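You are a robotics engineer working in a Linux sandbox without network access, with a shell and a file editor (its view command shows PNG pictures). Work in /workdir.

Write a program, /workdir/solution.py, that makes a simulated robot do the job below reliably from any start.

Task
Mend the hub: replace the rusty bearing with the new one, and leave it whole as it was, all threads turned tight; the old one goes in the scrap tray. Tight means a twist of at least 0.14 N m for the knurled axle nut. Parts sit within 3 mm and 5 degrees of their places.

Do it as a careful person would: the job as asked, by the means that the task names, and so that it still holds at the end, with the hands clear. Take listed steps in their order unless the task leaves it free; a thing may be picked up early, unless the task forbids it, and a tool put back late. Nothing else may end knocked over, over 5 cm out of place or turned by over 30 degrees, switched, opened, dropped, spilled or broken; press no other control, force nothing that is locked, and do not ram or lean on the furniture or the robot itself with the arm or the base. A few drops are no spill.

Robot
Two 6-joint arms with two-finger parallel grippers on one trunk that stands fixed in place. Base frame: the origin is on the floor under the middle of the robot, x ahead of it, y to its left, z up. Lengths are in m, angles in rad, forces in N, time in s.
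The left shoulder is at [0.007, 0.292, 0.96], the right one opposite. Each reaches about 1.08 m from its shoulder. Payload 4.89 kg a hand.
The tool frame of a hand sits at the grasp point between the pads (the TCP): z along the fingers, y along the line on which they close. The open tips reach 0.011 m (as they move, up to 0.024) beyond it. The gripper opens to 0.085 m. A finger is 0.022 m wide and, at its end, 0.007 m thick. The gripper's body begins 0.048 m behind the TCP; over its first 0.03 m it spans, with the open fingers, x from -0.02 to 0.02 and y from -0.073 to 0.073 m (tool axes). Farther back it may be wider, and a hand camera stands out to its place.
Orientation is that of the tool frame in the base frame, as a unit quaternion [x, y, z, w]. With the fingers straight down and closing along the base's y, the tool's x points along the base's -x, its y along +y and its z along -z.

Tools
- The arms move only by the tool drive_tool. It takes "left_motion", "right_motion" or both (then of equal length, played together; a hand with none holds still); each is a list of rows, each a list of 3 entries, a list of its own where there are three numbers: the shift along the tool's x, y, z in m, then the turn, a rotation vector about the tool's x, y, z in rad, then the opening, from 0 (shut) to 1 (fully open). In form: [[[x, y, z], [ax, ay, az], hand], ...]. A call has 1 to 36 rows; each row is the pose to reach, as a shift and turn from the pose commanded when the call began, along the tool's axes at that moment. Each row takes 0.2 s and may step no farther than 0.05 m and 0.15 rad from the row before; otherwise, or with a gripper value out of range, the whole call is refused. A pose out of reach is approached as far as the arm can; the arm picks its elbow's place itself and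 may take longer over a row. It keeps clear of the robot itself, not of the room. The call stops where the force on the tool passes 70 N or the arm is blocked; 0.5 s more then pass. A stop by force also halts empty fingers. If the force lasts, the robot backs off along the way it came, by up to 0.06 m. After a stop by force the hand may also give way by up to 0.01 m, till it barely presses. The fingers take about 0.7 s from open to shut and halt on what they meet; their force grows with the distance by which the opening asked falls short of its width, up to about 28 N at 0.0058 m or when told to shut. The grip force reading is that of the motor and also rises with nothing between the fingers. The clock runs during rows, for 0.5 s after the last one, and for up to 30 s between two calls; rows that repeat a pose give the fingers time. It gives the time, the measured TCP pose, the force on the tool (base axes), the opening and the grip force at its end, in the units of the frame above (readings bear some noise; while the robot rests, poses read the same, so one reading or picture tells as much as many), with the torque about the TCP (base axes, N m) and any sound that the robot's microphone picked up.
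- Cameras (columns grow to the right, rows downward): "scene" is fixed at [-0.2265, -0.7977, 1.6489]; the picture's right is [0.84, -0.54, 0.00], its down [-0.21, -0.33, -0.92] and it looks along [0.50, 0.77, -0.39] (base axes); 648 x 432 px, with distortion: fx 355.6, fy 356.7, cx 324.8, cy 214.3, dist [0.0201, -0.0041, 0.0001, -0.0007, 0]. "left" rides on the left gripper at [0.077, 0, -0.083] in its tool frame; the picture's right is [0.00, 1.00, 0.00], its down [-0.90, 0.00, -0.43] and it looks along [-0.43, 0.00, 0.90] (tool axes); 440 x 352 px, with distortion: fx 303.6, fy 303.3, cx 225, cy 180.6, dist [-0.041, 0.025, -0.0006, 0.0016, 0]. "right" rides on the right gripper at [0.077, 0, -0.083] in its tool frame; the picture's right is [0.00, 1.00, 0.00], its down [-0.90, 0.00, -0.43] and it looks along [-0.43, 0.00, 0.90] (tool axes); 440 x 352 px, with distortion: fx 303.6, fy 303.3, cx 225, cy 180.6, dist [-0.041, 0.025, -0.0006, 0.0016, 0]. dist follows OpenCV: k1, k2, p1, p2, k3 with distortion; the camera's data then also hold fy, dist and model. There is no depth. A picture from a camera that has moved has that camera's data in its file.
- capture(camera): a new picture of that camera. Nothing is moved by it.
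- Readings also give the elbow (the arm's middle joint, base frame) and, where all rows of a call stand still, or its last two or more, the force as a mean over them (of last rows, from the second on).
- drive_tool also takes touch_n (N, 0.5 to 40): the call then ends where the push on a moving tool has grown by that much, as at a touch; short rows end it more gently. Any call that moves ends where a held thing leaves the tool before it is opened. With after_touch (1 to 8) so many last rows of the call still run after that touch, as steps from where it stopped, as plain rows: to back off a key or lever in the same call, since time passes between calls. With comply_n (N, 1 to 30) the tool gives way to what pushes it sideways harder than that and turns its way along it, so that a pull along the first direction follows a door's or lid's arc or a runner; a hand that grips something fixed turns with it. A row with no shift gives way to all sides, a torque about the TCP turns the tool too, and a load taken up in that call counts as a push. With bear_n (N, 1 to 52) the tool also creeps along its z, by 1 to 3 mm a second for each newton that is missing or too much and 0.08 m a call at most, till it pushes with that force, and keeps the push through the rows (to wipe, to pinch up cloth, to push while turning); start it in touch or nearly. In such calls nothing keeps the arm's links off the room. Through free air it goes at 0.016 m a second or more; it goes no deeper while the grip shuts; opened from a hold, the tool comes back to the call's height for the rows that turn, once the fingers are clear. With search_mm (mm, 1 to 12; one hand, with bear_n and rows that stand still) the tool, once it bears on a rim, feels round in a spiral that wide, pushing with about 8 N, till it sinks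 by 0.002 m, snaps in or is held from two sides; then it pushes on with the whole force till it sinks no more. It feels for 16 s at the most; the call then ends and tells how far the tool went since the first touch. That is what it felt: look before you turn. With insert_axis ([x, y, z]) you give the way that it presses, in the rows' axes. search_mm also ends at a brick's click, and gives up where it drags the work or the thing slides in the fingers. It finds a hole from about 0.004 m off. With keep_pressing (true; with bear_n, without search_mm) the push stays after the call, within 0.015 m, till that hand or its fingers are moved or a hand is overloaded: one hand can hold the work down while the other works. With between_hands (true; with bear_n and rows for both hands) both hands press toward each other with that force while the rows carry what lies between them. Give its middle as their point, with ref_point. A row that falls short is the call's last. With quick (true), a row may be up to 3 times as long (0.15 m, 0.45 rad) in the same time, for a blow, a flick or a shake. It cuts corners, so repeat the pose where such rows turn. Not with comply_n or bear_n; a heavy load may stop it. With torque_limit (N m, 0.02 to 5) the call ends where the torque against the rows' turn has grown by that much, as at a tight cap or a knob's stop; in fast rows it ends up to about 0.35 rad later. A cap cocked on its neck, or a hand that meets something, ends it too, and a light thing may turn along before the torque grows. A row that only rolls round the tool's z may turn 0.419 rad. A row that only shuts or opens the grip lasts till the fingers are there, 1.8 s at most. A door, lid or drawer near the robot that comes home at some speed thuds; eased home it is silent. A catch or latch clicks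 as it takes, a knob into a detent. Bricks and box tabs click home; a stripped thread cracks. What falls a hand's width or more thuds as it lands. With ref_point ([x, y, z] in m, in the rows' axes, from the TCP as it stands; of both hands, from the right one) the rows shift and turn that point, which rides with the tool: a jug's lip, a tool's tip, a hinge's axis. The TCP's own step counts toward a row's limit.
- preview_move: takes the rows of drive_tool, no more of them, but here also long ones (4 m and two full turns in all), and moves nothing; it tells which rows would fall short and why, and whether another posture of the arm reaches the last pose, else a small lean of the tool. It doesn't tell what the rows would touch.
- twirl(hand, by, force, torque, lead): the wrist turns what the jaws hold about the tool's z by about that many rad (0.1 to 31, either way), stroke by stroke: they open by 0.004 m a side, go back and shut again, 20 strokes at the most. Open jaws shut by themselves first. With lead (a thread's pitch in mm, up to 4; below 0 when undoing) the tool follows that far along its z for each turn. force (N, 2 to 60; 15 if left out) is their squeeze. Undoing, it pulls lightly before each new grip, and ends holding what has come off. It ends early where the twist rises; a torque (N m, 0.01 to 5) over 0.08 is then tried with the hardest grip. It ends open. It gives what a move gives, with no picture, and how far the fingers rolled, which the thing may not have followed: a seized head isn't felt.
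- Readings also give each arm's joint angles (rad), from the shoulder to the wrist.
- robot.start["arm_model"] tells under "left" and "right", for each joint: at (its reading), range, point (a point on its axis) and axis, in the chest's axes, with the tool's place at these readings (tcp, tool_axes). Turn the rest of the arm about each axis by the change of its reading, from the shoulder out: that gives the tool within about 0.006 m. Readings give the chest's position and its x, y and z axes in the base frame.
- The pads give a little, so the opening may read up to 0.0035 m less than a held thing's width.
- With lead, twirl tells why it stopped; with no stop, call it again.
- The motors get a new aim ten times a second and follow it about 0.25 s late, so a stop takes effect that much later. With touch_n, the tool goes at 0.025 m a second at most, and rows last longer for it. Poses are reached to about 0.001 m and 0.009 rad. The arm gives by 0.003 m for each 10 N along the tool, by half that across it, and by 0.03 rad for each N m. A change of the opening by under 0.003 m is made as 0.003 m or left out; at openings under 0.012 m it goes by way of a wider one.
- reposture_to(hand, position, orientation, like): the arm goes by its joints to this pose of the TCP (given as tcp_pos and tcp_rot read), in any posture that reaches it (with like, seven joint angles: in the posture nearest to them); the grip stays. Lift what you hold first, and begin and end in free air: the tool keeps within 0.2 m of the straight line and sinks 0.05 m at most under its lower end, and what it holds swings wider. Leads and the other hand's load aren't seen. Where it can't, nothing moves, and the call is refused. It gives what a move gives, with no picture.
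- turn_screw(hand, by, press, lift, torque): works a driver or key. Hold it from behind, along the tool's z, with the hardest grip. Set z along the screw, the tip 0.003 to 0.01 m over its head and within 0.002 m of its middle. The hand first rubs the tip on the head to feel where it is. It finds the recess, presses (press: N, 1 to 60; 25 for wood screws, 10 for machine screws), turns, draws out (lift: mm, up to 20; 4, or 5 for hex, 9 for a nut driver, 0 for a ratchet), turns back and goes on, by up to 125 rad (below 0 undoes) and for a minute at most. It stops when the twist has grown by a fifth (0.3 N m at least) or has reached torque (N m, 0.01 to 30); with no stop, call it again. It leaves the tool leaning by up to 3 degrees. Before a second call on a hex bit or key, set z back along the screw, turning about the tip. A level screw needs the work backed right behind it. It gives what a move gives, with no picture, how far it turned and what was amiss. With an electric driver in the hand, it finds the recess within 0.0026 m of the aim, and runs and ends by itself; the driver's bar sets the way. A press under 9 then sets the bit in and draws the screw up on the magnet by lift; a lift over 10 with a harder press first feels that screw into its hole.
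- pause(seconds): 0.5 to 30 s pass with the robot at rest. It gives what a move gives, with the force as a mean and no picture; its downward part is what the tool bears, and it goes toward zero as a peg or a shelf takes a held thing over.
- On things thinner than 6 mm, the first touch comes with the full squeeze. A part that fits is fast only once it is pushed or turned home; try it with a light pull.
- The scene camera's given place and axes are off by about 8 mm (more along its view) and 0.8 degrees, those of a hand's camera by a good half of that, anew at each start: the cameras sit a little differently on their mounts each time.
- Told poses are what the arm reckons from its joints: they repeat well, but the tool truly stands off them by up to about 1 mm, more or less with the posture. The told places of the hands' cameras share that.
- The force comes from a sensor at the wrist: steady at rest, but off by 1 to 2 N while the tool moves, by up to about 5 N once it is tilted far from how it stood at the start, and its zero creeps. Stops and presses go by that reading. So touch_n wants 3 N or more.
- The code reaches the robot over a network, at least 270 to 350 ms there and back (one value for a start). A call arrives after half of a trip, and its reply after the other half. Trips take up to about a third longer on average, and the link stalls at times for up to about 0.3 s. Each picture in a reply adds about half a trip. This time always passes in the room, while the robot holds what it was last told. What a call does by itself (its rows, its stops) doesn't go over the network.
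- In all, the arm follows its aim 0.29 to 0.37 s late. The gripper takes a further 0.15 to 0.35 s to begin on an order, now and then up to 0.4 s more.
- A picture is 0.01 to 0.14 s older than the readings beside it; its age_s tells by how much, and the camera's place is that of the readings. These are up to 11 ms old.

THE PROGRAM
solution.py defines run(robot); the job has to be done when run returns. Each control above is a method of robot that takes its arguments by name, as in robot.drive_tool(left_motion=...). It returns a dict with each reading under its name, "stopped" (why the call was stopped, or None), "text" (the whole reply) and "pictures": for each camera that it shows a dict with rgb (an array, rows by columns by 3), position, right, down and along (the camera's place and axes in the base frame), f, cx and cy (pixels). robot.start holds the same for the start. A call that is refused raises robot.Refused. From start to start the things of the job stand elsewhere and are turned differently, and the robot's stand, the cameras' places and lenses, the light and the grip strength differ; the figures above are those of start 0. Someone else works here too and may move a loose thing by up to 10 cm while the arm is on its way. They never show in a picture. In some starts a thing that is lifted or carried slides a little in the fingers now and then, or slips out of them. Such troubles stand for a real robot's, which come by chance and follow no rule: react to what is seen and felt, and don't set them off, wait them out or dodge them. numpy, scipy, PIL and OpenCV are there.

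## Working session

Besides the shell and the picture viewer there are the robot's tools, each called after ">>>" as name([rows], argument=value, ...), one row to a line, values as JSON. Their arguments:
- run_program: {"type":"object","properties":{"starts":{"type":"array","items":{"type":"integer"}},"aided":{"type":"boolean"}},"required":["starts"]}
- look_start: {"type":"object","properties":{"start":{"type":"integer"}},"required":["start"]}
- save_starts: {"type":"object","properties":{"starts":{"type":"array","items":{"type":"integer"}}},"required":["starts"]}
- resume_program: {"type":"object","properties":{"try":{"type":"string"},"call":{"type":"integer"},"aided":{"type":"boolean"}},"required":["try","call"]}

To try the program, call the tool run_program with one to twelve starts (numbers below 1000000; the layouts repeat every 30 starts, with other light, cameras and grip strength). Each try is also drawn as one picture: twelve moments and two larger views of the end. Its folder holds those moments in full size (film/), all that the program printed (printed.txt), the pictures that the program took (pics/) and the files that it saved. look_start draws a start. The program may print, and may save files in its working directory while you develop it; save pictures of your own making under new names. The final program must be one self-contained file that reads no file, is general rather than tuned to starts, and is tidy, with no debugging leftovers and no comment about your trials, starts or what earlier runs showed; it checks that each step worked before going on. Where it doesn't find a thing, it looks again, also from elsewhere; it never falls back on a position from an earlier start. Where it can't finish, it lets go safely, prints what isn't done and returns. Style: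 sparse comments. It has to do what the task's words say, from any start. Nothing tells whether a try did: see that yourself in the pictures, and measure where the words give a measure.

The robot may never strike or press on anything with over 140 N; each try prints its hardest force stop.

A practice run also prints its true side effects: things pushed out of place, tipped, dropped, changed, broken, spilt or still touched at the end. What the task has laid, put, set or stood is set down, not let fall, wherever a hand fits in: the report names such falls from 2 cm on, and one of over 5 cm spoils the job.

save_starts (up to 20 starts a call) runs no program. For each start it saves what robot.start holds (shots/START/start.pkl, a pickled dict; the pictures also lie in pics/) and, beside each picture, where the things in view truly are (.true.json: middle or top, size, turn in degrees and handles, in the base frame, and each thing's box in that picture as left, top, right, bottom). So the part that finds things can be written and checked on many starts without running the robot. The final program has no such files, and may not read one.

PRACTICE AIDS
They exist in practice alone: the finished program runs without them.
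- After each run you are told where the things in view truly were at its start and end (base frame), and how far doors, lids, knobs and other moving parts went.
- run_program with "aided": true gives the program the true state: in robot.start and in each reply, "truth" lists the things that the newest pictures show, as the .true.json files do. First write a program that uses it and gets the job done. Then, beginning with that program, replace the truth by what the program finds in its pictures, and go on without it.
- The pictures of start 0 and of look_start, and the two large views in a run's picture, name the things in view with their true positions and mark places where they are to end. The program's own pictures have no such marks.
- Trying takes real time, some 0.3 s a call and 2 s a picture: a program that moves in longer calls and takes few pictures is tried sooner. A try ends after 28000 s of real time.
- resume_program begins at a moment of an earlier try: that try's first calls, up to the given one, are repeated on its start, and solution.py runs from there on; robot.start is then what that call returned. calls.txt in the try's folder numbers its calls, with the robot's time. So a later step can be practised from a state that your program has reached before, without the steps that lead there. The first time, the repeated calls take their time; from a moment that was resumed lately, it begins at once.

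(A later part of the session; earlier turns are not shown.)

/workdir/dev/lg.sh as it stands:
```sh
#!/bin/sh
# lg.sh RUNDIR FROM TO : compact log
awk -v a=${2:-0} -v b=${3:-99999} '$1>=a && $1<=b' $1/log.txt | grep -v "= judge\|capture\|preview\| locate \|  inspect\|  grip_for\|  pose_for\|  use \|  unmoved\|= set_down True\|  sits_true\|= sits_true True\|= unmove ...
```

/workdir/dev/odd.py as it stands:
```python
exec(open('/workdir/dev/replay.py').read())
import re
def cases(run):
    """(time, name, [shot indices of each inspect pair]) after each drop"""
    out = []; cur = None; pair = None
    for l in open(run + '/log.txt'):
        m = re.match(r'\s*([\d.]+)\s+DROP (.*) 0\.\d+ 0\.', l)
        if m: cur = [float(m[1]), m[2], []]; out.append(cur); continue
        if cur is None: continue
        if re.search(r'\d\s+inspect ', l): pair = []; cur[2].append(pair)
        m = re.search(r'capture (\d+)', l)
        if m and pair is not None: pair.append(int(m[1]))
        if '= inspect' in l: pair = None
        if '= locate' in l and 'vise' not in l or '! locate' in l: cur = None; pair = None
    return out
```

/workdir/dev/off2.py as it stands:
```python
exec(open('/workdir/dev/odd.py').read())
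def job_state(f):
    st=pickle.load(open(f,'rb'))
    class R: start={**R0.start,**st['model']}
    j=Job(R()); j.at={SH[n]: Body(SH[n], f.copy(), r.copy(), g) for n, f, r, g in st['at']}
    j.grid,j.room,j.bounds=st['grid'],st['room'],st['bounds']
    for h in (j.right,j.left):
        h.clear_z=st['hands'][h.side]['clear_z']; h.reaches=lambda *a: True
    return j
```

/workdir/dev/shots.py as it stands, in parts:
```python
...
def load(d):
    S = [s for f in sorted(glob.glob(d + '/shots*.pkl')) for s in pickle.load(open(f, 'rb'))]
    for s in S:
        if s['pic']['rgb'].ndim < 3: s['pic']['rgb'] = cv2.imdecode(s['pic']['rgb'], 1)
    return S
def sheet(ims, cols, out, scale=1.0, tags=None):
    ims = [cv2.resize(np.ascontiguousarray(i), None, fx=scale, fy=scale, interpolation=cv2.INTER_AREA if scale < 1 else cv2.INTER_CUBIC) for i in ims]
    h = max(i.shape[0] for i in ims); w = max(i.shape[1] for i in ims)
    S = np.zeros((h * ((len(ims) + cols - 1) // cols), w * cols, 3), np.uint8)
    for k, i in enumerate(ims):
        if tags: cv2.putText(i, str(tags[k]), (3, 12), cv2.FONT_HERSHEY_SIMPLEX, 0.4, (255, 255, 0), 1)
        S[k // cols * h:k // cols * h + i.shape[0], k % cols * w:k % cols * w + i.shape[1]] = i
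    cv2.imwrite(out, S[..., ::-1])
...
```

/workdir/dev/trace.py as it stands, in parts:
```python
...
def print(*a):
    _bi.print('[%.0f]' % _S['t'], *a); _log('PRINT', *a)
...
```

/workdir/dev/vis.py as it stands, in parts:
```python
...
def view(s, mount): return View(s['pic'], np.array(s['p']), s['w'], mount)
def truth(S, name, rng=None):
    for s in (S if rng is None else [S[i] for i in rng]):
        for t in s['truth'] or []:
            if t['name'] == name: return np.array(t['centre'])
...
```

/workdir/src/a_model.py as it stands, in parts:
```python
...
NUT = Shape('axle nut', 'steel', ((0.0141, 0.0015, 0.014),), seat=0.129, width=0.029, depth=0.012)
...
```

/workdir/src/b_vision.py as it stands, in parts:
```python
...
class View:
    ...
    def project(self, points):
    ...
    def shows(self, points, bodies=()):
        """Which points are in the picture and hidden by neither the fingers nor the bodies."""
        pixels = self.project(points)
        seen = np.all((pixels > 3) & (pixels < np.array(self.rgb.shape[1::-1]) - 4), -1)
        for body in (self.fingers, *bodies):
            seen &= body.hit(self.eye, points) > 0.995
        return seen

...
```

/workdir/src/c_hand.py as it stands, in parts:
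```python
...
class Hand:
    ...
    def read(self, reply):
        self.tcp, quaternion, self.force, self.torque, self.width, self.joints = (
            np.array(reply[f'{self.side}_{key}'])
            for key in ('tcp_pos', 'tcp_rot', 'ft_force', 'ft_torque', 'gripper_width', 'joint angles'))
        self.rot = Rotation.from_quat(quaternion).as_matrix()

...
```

```bash
cd /workdir; cat dev/shots.py; cat > /tmp/a.py <<'E'
exec(open('/workdir/dev/off2.py').read())
S=load('runs/022_start57')
last=None
for i,s in enumerate(S):
    for t in s['truth'] or []:
        if 'nut' in t['name'] or 'new' in t['name'] or 'cover' in t['name']:
            if 'nut' in t['name']:
                d={k:v for k,v in t.items() if k not in ('box','boxes','name')}
                if str(d)!=last: print(i,s['tag'],d); last=str(d)
E
python3 /tmp/a.py | cut -c1-260; cat runs/021_start47/drops.txt | cut -c1-250
```

```text
import pickle, sys, numpy as np, cv2
import glob
def load(d):
    S = [s for f in sorted(glob.glob(d + '/shots*.pkl')) for s in pickle.load(open(f, 'rb'))]
    for s in S:
        if s['pic']['rgb'].ndim < 3: s['pic']['rgb'] = cv2.imdecode(s['pic']['rgb'], 1)
    return S
def sheet(ims, cols, out, scale=1.0, tags=None):
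    ims = [cv2.resize(np.ascontiguousarray(i), None, fx=scale, fy=scale, interpolation=cv2.INTER_AREA if scale < 1 else cv2.INTER_CUBIC) for i in ims]
    h = max(i.shape[0] for i in ims); w = max(i.shape[1] for i in ims)
    S = np.zeros((h * ((len(ims) + cols - 1) // cols), w * cols, 3), np.uint8)
    for k, i in enumerate(ims):
        if tags: cv2.putText(i, str(tags[k]), (3, 12), cv2.FONT_HERSHEY_SIMPLEX, 0.4, (255, 255, 0), 1)
        S[k // cols * h:k // cols * h + i.shape[0], k % cols * w:k % cols * w + i.shape[1]] = i
    cv2.imwrite(out, S[..., ::-1])
if __name__ == '__main__':
    S = load(sys.argv[1]); idx = eval(sys.argv[2]) if len(sys.argv) > 2 else range(len(S))
    sheet([S[i]['pic']['rgb'] for i in idx], int(sys.argv[3]), '/tmp/s.png', float(sys.argv[4]), ['%d %s' % (i, S[i]['tag']) for i in idx])
    print(len(S), [(i, s['tag']) for i, s in enumerate(S)])
0 6 {'centre': [0.64, -0.11, 0.986], 'size': [0.029, 0.029, 0.014], 'yaw': -90.0, 'tilt': 0, 'foot_top_z': [0.979, 0.993]}
22 249 {'centre': [0.64, -0.11, 0.989], 'size': [0.029, 0.029, 0.014], 'yaw': -99.0, 'tilt': 0, 'foot_top_z': [0.982, 0.996]}
24 342 {'centre': [0.64, -0.11, 0.993], 'size': [0.029, 0.029, 0.014], 'yaw': 70.0, 'tilt': 0, 'foot_top_z': [0.986, 1.0]}
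26 424 {'centre': [0.521, -0.04, 0.907], 'size': [0.029, 0.029, 0.014], 'yaw': -104.0, 'tilt': 0, 'foot_top_z': [0.9, 0.914]}
27 437 {'centre': [0.52, -0.04, 0.857], 'size': [0.029, 0.029, 0.014], 'yaw': -104.0, 'tilt': 0, 'foot_top_z': [0.85, 0.864]}
91 1022 {'centre': [0.521, -0.045, 0.865], 'size': [0.029, 0.029, 0.014], 'yaw': -165.0, 'tilt': 90, 'foot_top_z': [0.845, 0.884]}
98 1100 {'centre': [0.52, -0.04, 0.907], 'size': [0.029, 0.029, 0.014], 'yaw': -94.0, 'tilt': 177, 'foot_top_z': [0.899, 0.915]}
99 1114 {'centre': [0.519, -0.04, 0.857], 'size': [0.029, 0.029, 0.014], 'yaw': -94.0, 'tilt': 180, 'foot_top_z': [0.85, 0.864]}
102 1144 {'centre': [0.639, -0.111, 1.015], 'size': [0.029, 0.029, 0.014], 'yaw': -94.0, 'tilt': 180, 'foot_top_z': [1.008, 1.022]}
104 1232 {'centre': [0.64, -0.11, 0.985], 'size': [0.029, 0.029, 0.014], 'yaw': -46.0, 'tilt': 180, 'foot_top_z': [0.978, 0.992]}
106 1321 {'centre': [0.639, -0.11, 0.985], 'size': [0.029, 0.029, 0.014], 'yaw': 4.0, 'tilt': 180, 'foot_top_z': [0.978, 0.992]}
108 1420 {'centre': [0.639, -0.109, 0.985], 'size': [0.029, 0.029, 0.014], 'yaw': -25.0, 'tilt': 180, 'foot_top_z': [0.978, 0.992]}
110 1508 {'centre': [0.64, -0.11, 0.985], 'size': [0.029, 0.029, 0.014], 'yaw': 15.0, 'tilt': 180, 'foot_top_z': [0.978, 0.992]}
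112 1612 {'centre': [0.64, -0.109, 0.985], 'size': [0.029, 0.029, 0.014], 'yaw': -13.0, 'tilt': 180, 'foot_top_z': [0.978, 0.992]}
114 1698 {'centre': [0.64, -0.109, 0.985], 'size': [0.029, 0.029, 0.014], 'yaw': 34.0, 'tilt': 180, 'foot_top_z': [0.978, 0.992]}
116 1801 {'centre': [0.641, -0.11, 0.985], 'size': [0.029, 0.029, 0.014], 'yaw': 6.0, 'tilt': 180, 'foot_top_z': [0.978, 0.992]}
118 1892 {'centre': [0.639, -0.11, 0.985], 'size': [0.029, 0.029, 0.014], 'yaw': 65.0, 'tilt': 180, 'foot_top_z': [0.978, 0.992]}
120 1996 {'centre': [0.64, -0.109, 0.985], 'size': [0.029, 0.029, 0.014], 'yaw': 37.0, 'tilt': 180, 'foot_top_z': [0.978, 0.992]}
122 2084 {'centre': [0.64, -0.109, 0.985], 'size': [0.029, 0.029, 0.014], 'yaw': 96.0, 'tilt': 180, 'foot_top_z': [0.978, 0.992]}
124 2187 {'centre': [0.64, -0.11, 0.985], 'size': [0.029, 0.029, 0.014], 'yaw': 68.0, 'tilt': 180, 'foot_top_z': [0.978, 0.992]}
  504 axle nut       high d 0.068 found [-0.081 -0.042  0.007] tilt 0 G1 | true(t+0) [-0.081 -0.042  0.007] tilt 0
  633 axle nut       edge d 0.056 found [-0.088  0.024  0.007] tilt 0 G1 | true(t-30) [-0.051  0.024  0.062] tilt 0
  716 dust cover     high d 0.075 found [-0.074 -0.038  0.005] tilt 0 G1 | true(t-113) [-0.12   0.071  0.006] tilt 0
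 1025 new bearing    edge d 0.065 found [-0.074  0.048  0.005] tilt 0 G1 | true(t+0) [-0.075  0.048  0.005] tilt 180
 1126 rusty bearing  edge d 0.056 found [ 0.056 -0.019  0.012] tilt 31 G0 | true(t+0) [ 0.057 -0.018  0.012] tilt 28 | restood in 99 s true(t+0) [ 0.101 -0.046  0.005] tilt 0
 1271 spacer sleeve  edge d 0.076 found [-0.032 -0.069  0.025] tilt 0 G1 | true(t+0) [-0.032 -0.069  0.025] tilt 0
 1354 hub shell      high d 0.052 found [0.014 0.308 0.016] tilt 61 G0 | true(t+0) [0.014 0.308 0.015] tilt 63 | restood in 111 s true(t+0) [0.017 0.135 0.035] tilt 0
 1518 new bearing    edge d 0.066 found [ 0.021 -0.068  0.014] tilt 33 G0 | true(t+0) [ 0.021 -0.068  0.012] tilt 146 | restood in 106 s true(t-8) [-0.13  -0.151  0.005] tilt 179
 1665 rusty bearing  edge d 0.072 found [-0.033  0.106  0.005] tilt 0 G1 | true(t-82) [ 0.101 -0.046  0.005] tilt 0
 1744 spacer sleeve  edge d 0.061 found [-0.098 -0.01   0.009] tilt 90 G0 | true(t-160) [-0.032 -0.069  0.025] tilt 0 | restood in 107 s true(t-242) [-0.032 -0.069  0.025] tilt 0
 1885 hub shell      high d 0.102 found [-0.07  -0.04   0.029] tilt 90 G0 | true(t-294) [0.017 0.135 0.035] tilt 0 | restood in 106 s true(t-375) [0.017 0.135 0.035] tilt 0
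 2067 rusty bearing  edge d 0.061 found [ 0.097 -0.037  0.005] tilt 0 G1 | true(t+0) [ 0.096 -0.036  0.005] tilt 0
DONE
```

```bash
cd /workdir; cat > /tmp/a.py <<'E'
exec(open('/workdir/dev/off2.py').read())
S=load('runs/022_start57')
ims=[];tags=[]
for i in (0,6,20,21,26,27,28,88,89,90,92,94,96,97,98,99,100,101,102,104,105):
    s=S[i]; v=view(s); p=truth(s,NUT)
    if p is None: p=np.array([0.52,-0.04,0.857])
    c=np.clip(v.project(p).astype(int),45,np.array([440,352])-45)
    im=s['pic']['rgb'][c[1]-45:c[1]+45,c[0]-45:c[0]+45]
    ims.append(im); tags.append('%d %s'%(i,s['tag']))
sheet(ims,7,'/tmp/s.png',2.8,tags)
E
python3 /tmp/a.py
```

```text
(no output)
```

View /tmp/s.png

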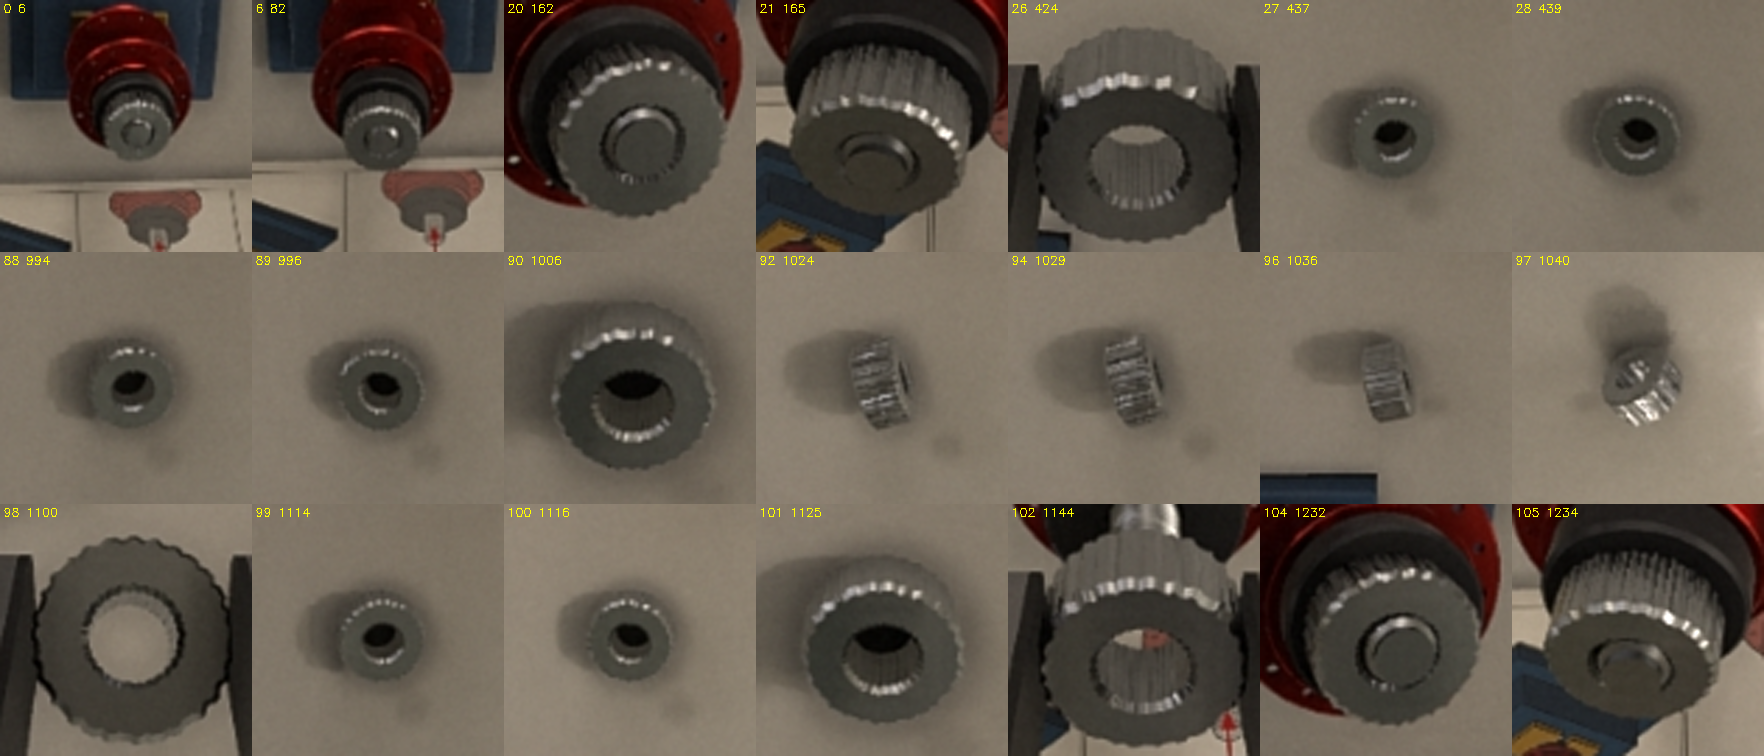

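```bash
cd /workdir; cat > /tmp/a.py <<'E'
exec(open('/workdir/dev/off2.py').read())
import collections
best={}
for run in sorted(glob.glob('runs/02[012]_*')):
    if not glob.glob(run+'/shots*.pkl'): continue
    S=load(run)
    for i,s in enumerate(S):
        for t in s['truth'] or []:
            if t['name'] in ('dust cover','spacer sleeve','new bearing','rusty bearing') and (t.get('tilt',0)>170 or t.get('tilt',0)<5):
                v=view(s); p=np.array(t['centre']); d=np.linalg.norm(p-v.eye)
                if not v.shows(p) or p[2]>0.88: continue
                key=(t['name'],t['tilt']>90)
                c=np.clip(v.project(p).astype(int),55,np.array([440,352])-55)
                best.setdefault(key,[]).append((d,run,i,s['pic']['rgb'][c[1]-55:c[1]+55,c[0]-55:c[0]+55].copy()))
ims=[];tags=[]
for key in sorted(best):
    L=sorted(best[key],key=lambda x:x[0]); print(key,len(L))
    seen=set(); k=0
    for d,run,i,im in L:
        if run in seen and len({x[1] for x in L})>3: continue
        seen.add(run); ims.append(im); tags.append('%s %s %s %d'%(key[0][:5],'INV' if key[1] else 'up',run[-2:],i)); k+=1
        if k==4: break
    while k<4: ims.append(np.zeros((110,110,3),np.uint8)); tags.append(''); k+=1
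sheet(ims,8,'/tmp/s.png',2.0,tags)
E
python3 /tmp/a.py
```

```text
('dust cover', False) 1233
('dust cover', True) 146
('new bearing', False) 1651
('new bearing', True) 134
('rusty bearing', False) 619
('rusty bearing', True) 3
('spacer sleeve', False) 346
('spacer sleeve', True) 5
```

View /tmp/s.png

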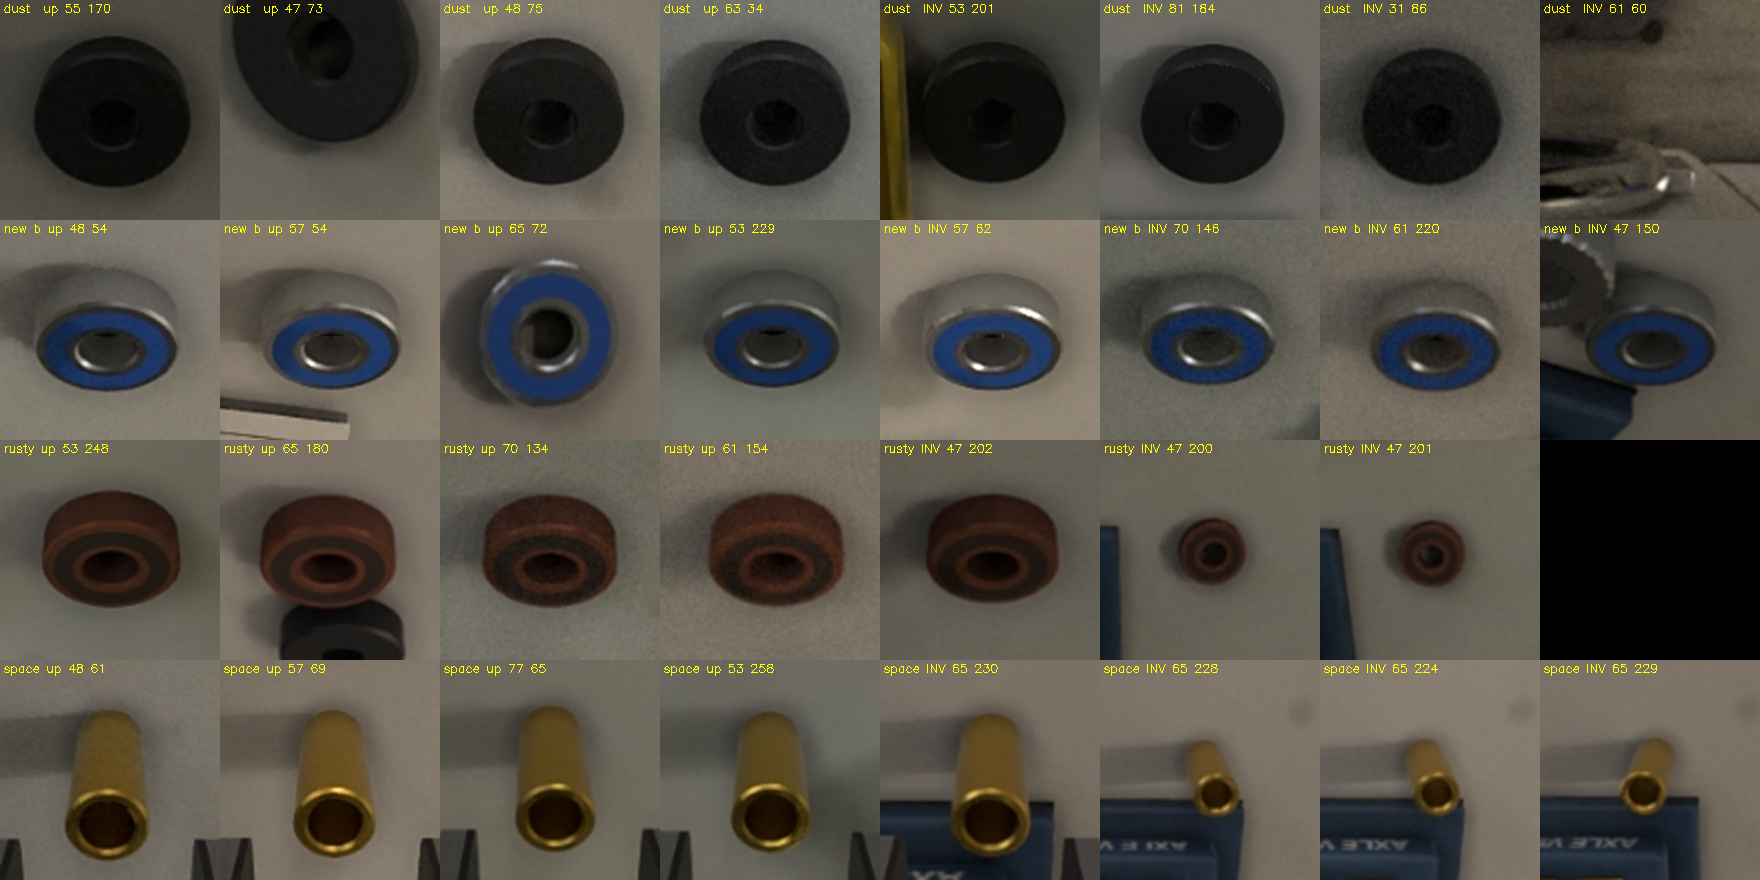

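```bash
cd /workdir; cat > /tmp/a.py <<'E'
exec(open('/workdir/dev/off2.py').read())
ims=[];tags=[]
for run in ('runs/021_start53','runs/020_start81','runs/021_start31'):
    S=load(run); L={False:[],True:[]}
    for i,s in enumerate(S):
        for t in s['truth'] or []:
            if t['name']=='dust cover' and (t.get('tilt',0)>170 or t.get('tilt',0)<5):
                v=view(s); p=np.array(t['centre']); d=np.linalg.norm(p-v.eye)
                if not v.shows(p) or p[2]<0.84: continue
                c=np.clip(v.project(p).astype(int),65,np.array([440,352])-65)
                im=s['pic']['rgb'][c[1]-65:c[1]+65,c[0]-65:c[0]+65]
                L[t['tilt']>90].append((d,i,np.clip(255*(im/110.)**0.7,0,255).astype(np.uint8)))
    for k in (False,True):
        Ls=sorted(L[k],key=lambda x:x[0])
        held=[x for x in Ls if x[0]<0.135][:1]; near=[x for x in Ls if x[0]>=0.135][:2]
        for d,i,im in (held+near+Ls)[:3]: ims.append(im); tags.append('%s %s %d %.3f'%('INV' if k else 'up',run[-2:],i,d))
sheet(ims,6,'/tmp/s.png',2.3,tags)
E
python3 /tmp/a.py
```

```text
(no output)
```

View /tmp/s.png

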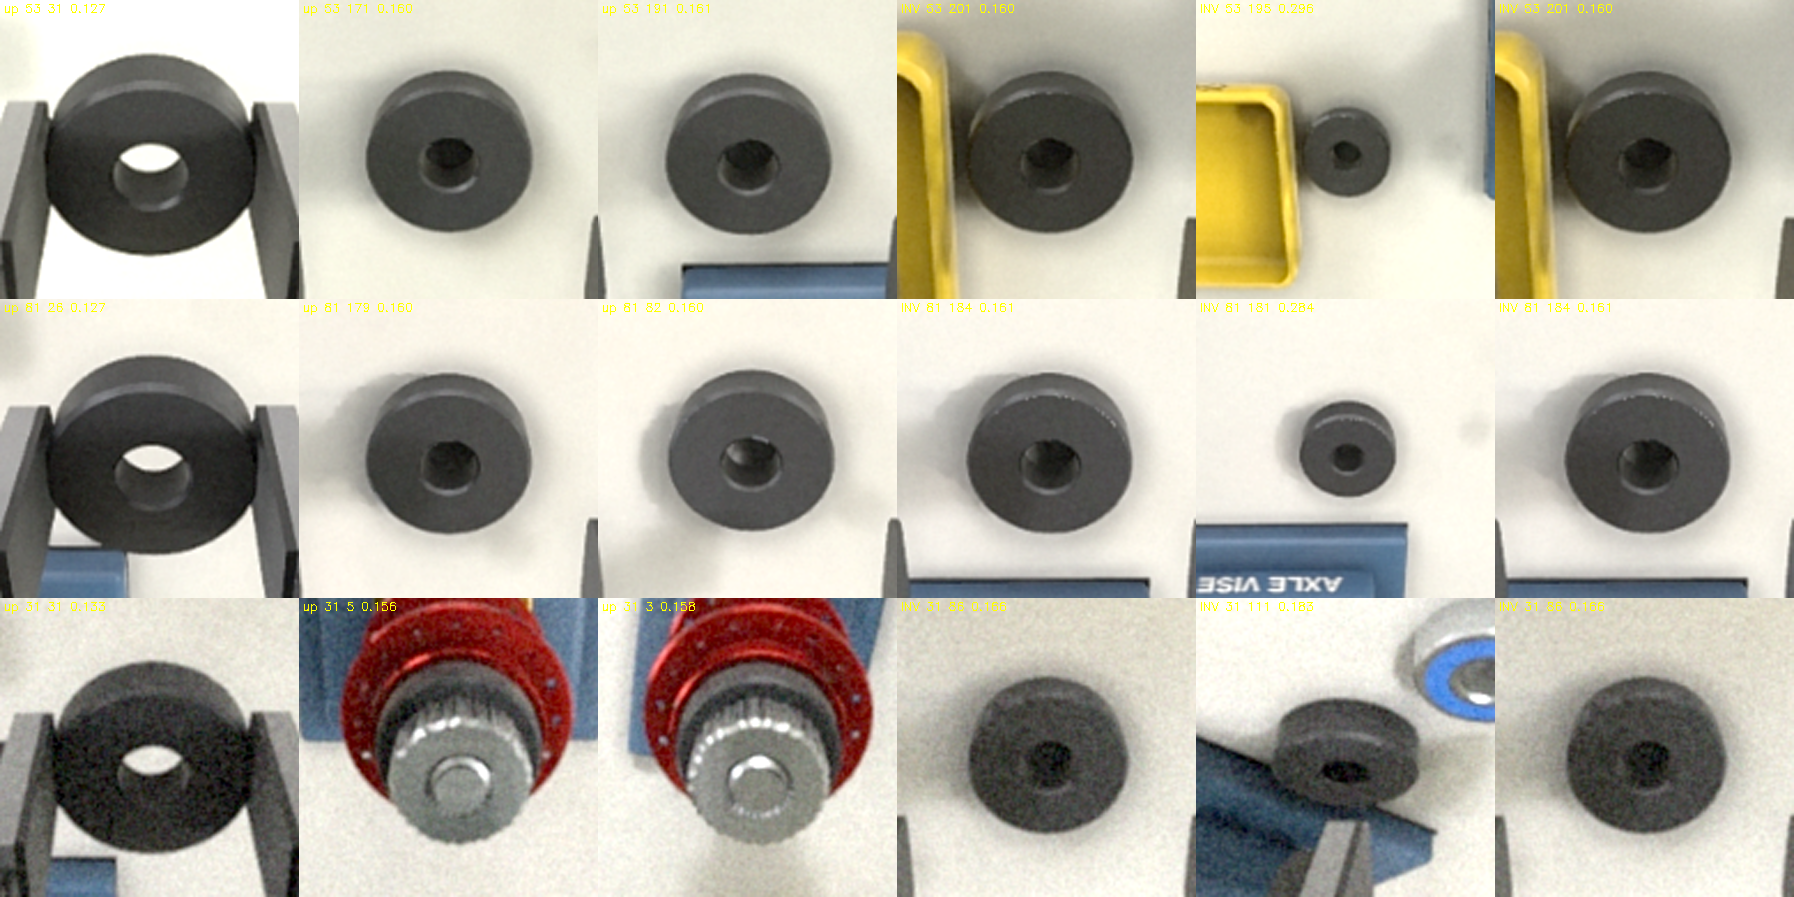

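```bash
cd /workdir; sh dev/lg.sh runs/022_start51 843 905 200; echo; grep -h "Setback" runs/01[89]_*/printed.txt runs/022_*/printed.txt | sed 's/^\[[0-9]*\] //' | sort | uniq -c; echo; for r in runs/022_*; do grep -h "touch_n': 5\|touch_n': 4" $r/log.txt | grep -o " w 0.0[0-9]*" | sort | uniq -c | awk '{printf "%s ",$3}'; echo; done
```

```text
 843.4 PRINT Setback: the hub shell was missed.
 843.4 recover
 866.9 = inspect <hub shell [0.7721 0.137 0.8501] tilt 0.00 G err_mm [ 0.1 -0. 0.1]>
 866.9 = grip_for ([0.7697 0.137 0.936 ], R(z=[ 0.28 0. -0.96] y=[0. 1. 0.]), 0.0560)
 866.9 = grip_for ([0.7697 0.137 0.936 ], R(z=[ 0.28 0. -0.96] y=[0. 1. 0.]), 0.0560)
 885.7 #319 {'touch_n': 7} p [0.7692, 0.137, 0.9756] F [-0.2, -0.4, 1.7] Tz 0.02 w 0.0559 
 889.9 #321 {'touch_n': 6} p [0.7696, 0.1369, 0.9402] F [0.8, 0.4, 2.2] Tz 0.01 w 0.0559 
 893.3 put_aside
 893.3 set_down [0.6801 0.0401 0.8501]
 893.3 = pose_for ([0.6776 0.0401 0.936 ], R(z=[ 0.28 0. -0.96] y=[0. 1. 0.]))

      1 Setback: stopped in row 3 (right hand): the force on the tool passed its limit at 70 N (the readings are from after the stop); the commanded pose is now the measured one.
      1 Setback: stopped in row 5 (right hand): the force on the tool passed its limit at 101 N (the readings are from after the stop); the commanded pose is now the measured one.
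      1 Setback: stopped in row 5 (right hand): the force on the tool passed its limit at 105 N (the readings are from after the stop); the commanded pose is now the measured one.
      1 Setback: stopped in row 5 (right hand): the force on the tool passed its limit at 113 N (the readings are from after the stop); the commanded pose is now the measured one.
      1 Setback: stopped in row 5 (right hand): the force on the tool passed its limit at 95 N (the readings are from after the stop); the commanded pose is now the measured one.
      1 Setback: stopped in row 5 (right hand): the force on the tool passed its limit at 98 N (the readings are from after the stop); the commanded pose is now the measured one.
      1 Setback: stopped in row 5 (right hand): the force on the tool passed its limit at 99 N (the readings are from after the stop); the commanded pose is now the measured one.
      1 Setback: the axle nut has been moved.
      3 Setback: the axle nut slipped.
      1 Setback: the dust cover slipped.
      1 Setback: the hub shell slipped.
      2 Setback: the hub shell was missed.
      2 Setback: the new bearing has been moved.
      3 Setback: the new bearing has shifted in the fingers.
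      3 Setback: the new bearing slipped.
      1 Setback: the rusty bearing slipped.

0.0 0.0189 0.0285 0.0288 0.032 0.0368 0.0419 
0.0 0.0189 0.0283 0.0288 0.0319 0.0367 0.042 
0.0 0.0189 0.0279 0.0283 0.0315 0.0319 0.0367 0.042 
0.0 0.0189 0.0279 0.0285 0.0309 0.0315 0.0369 0.042 
0.0 0.0186 0.0281 0.0285 0.0312 0.0319 0.0369 0.0422 
0.0 0.0188 0.028 0.0283 0.0308 0.0319 0.0367 0.042 
0.0 0.0188 0.0284 0.0287 0.0293 0.0313 0.0316 0.0319 0.0365 0.042 
0.0 0.0175 0.0281 0.0289 0.0316 0.0321 0.0365 0.0416 0.0421 
```

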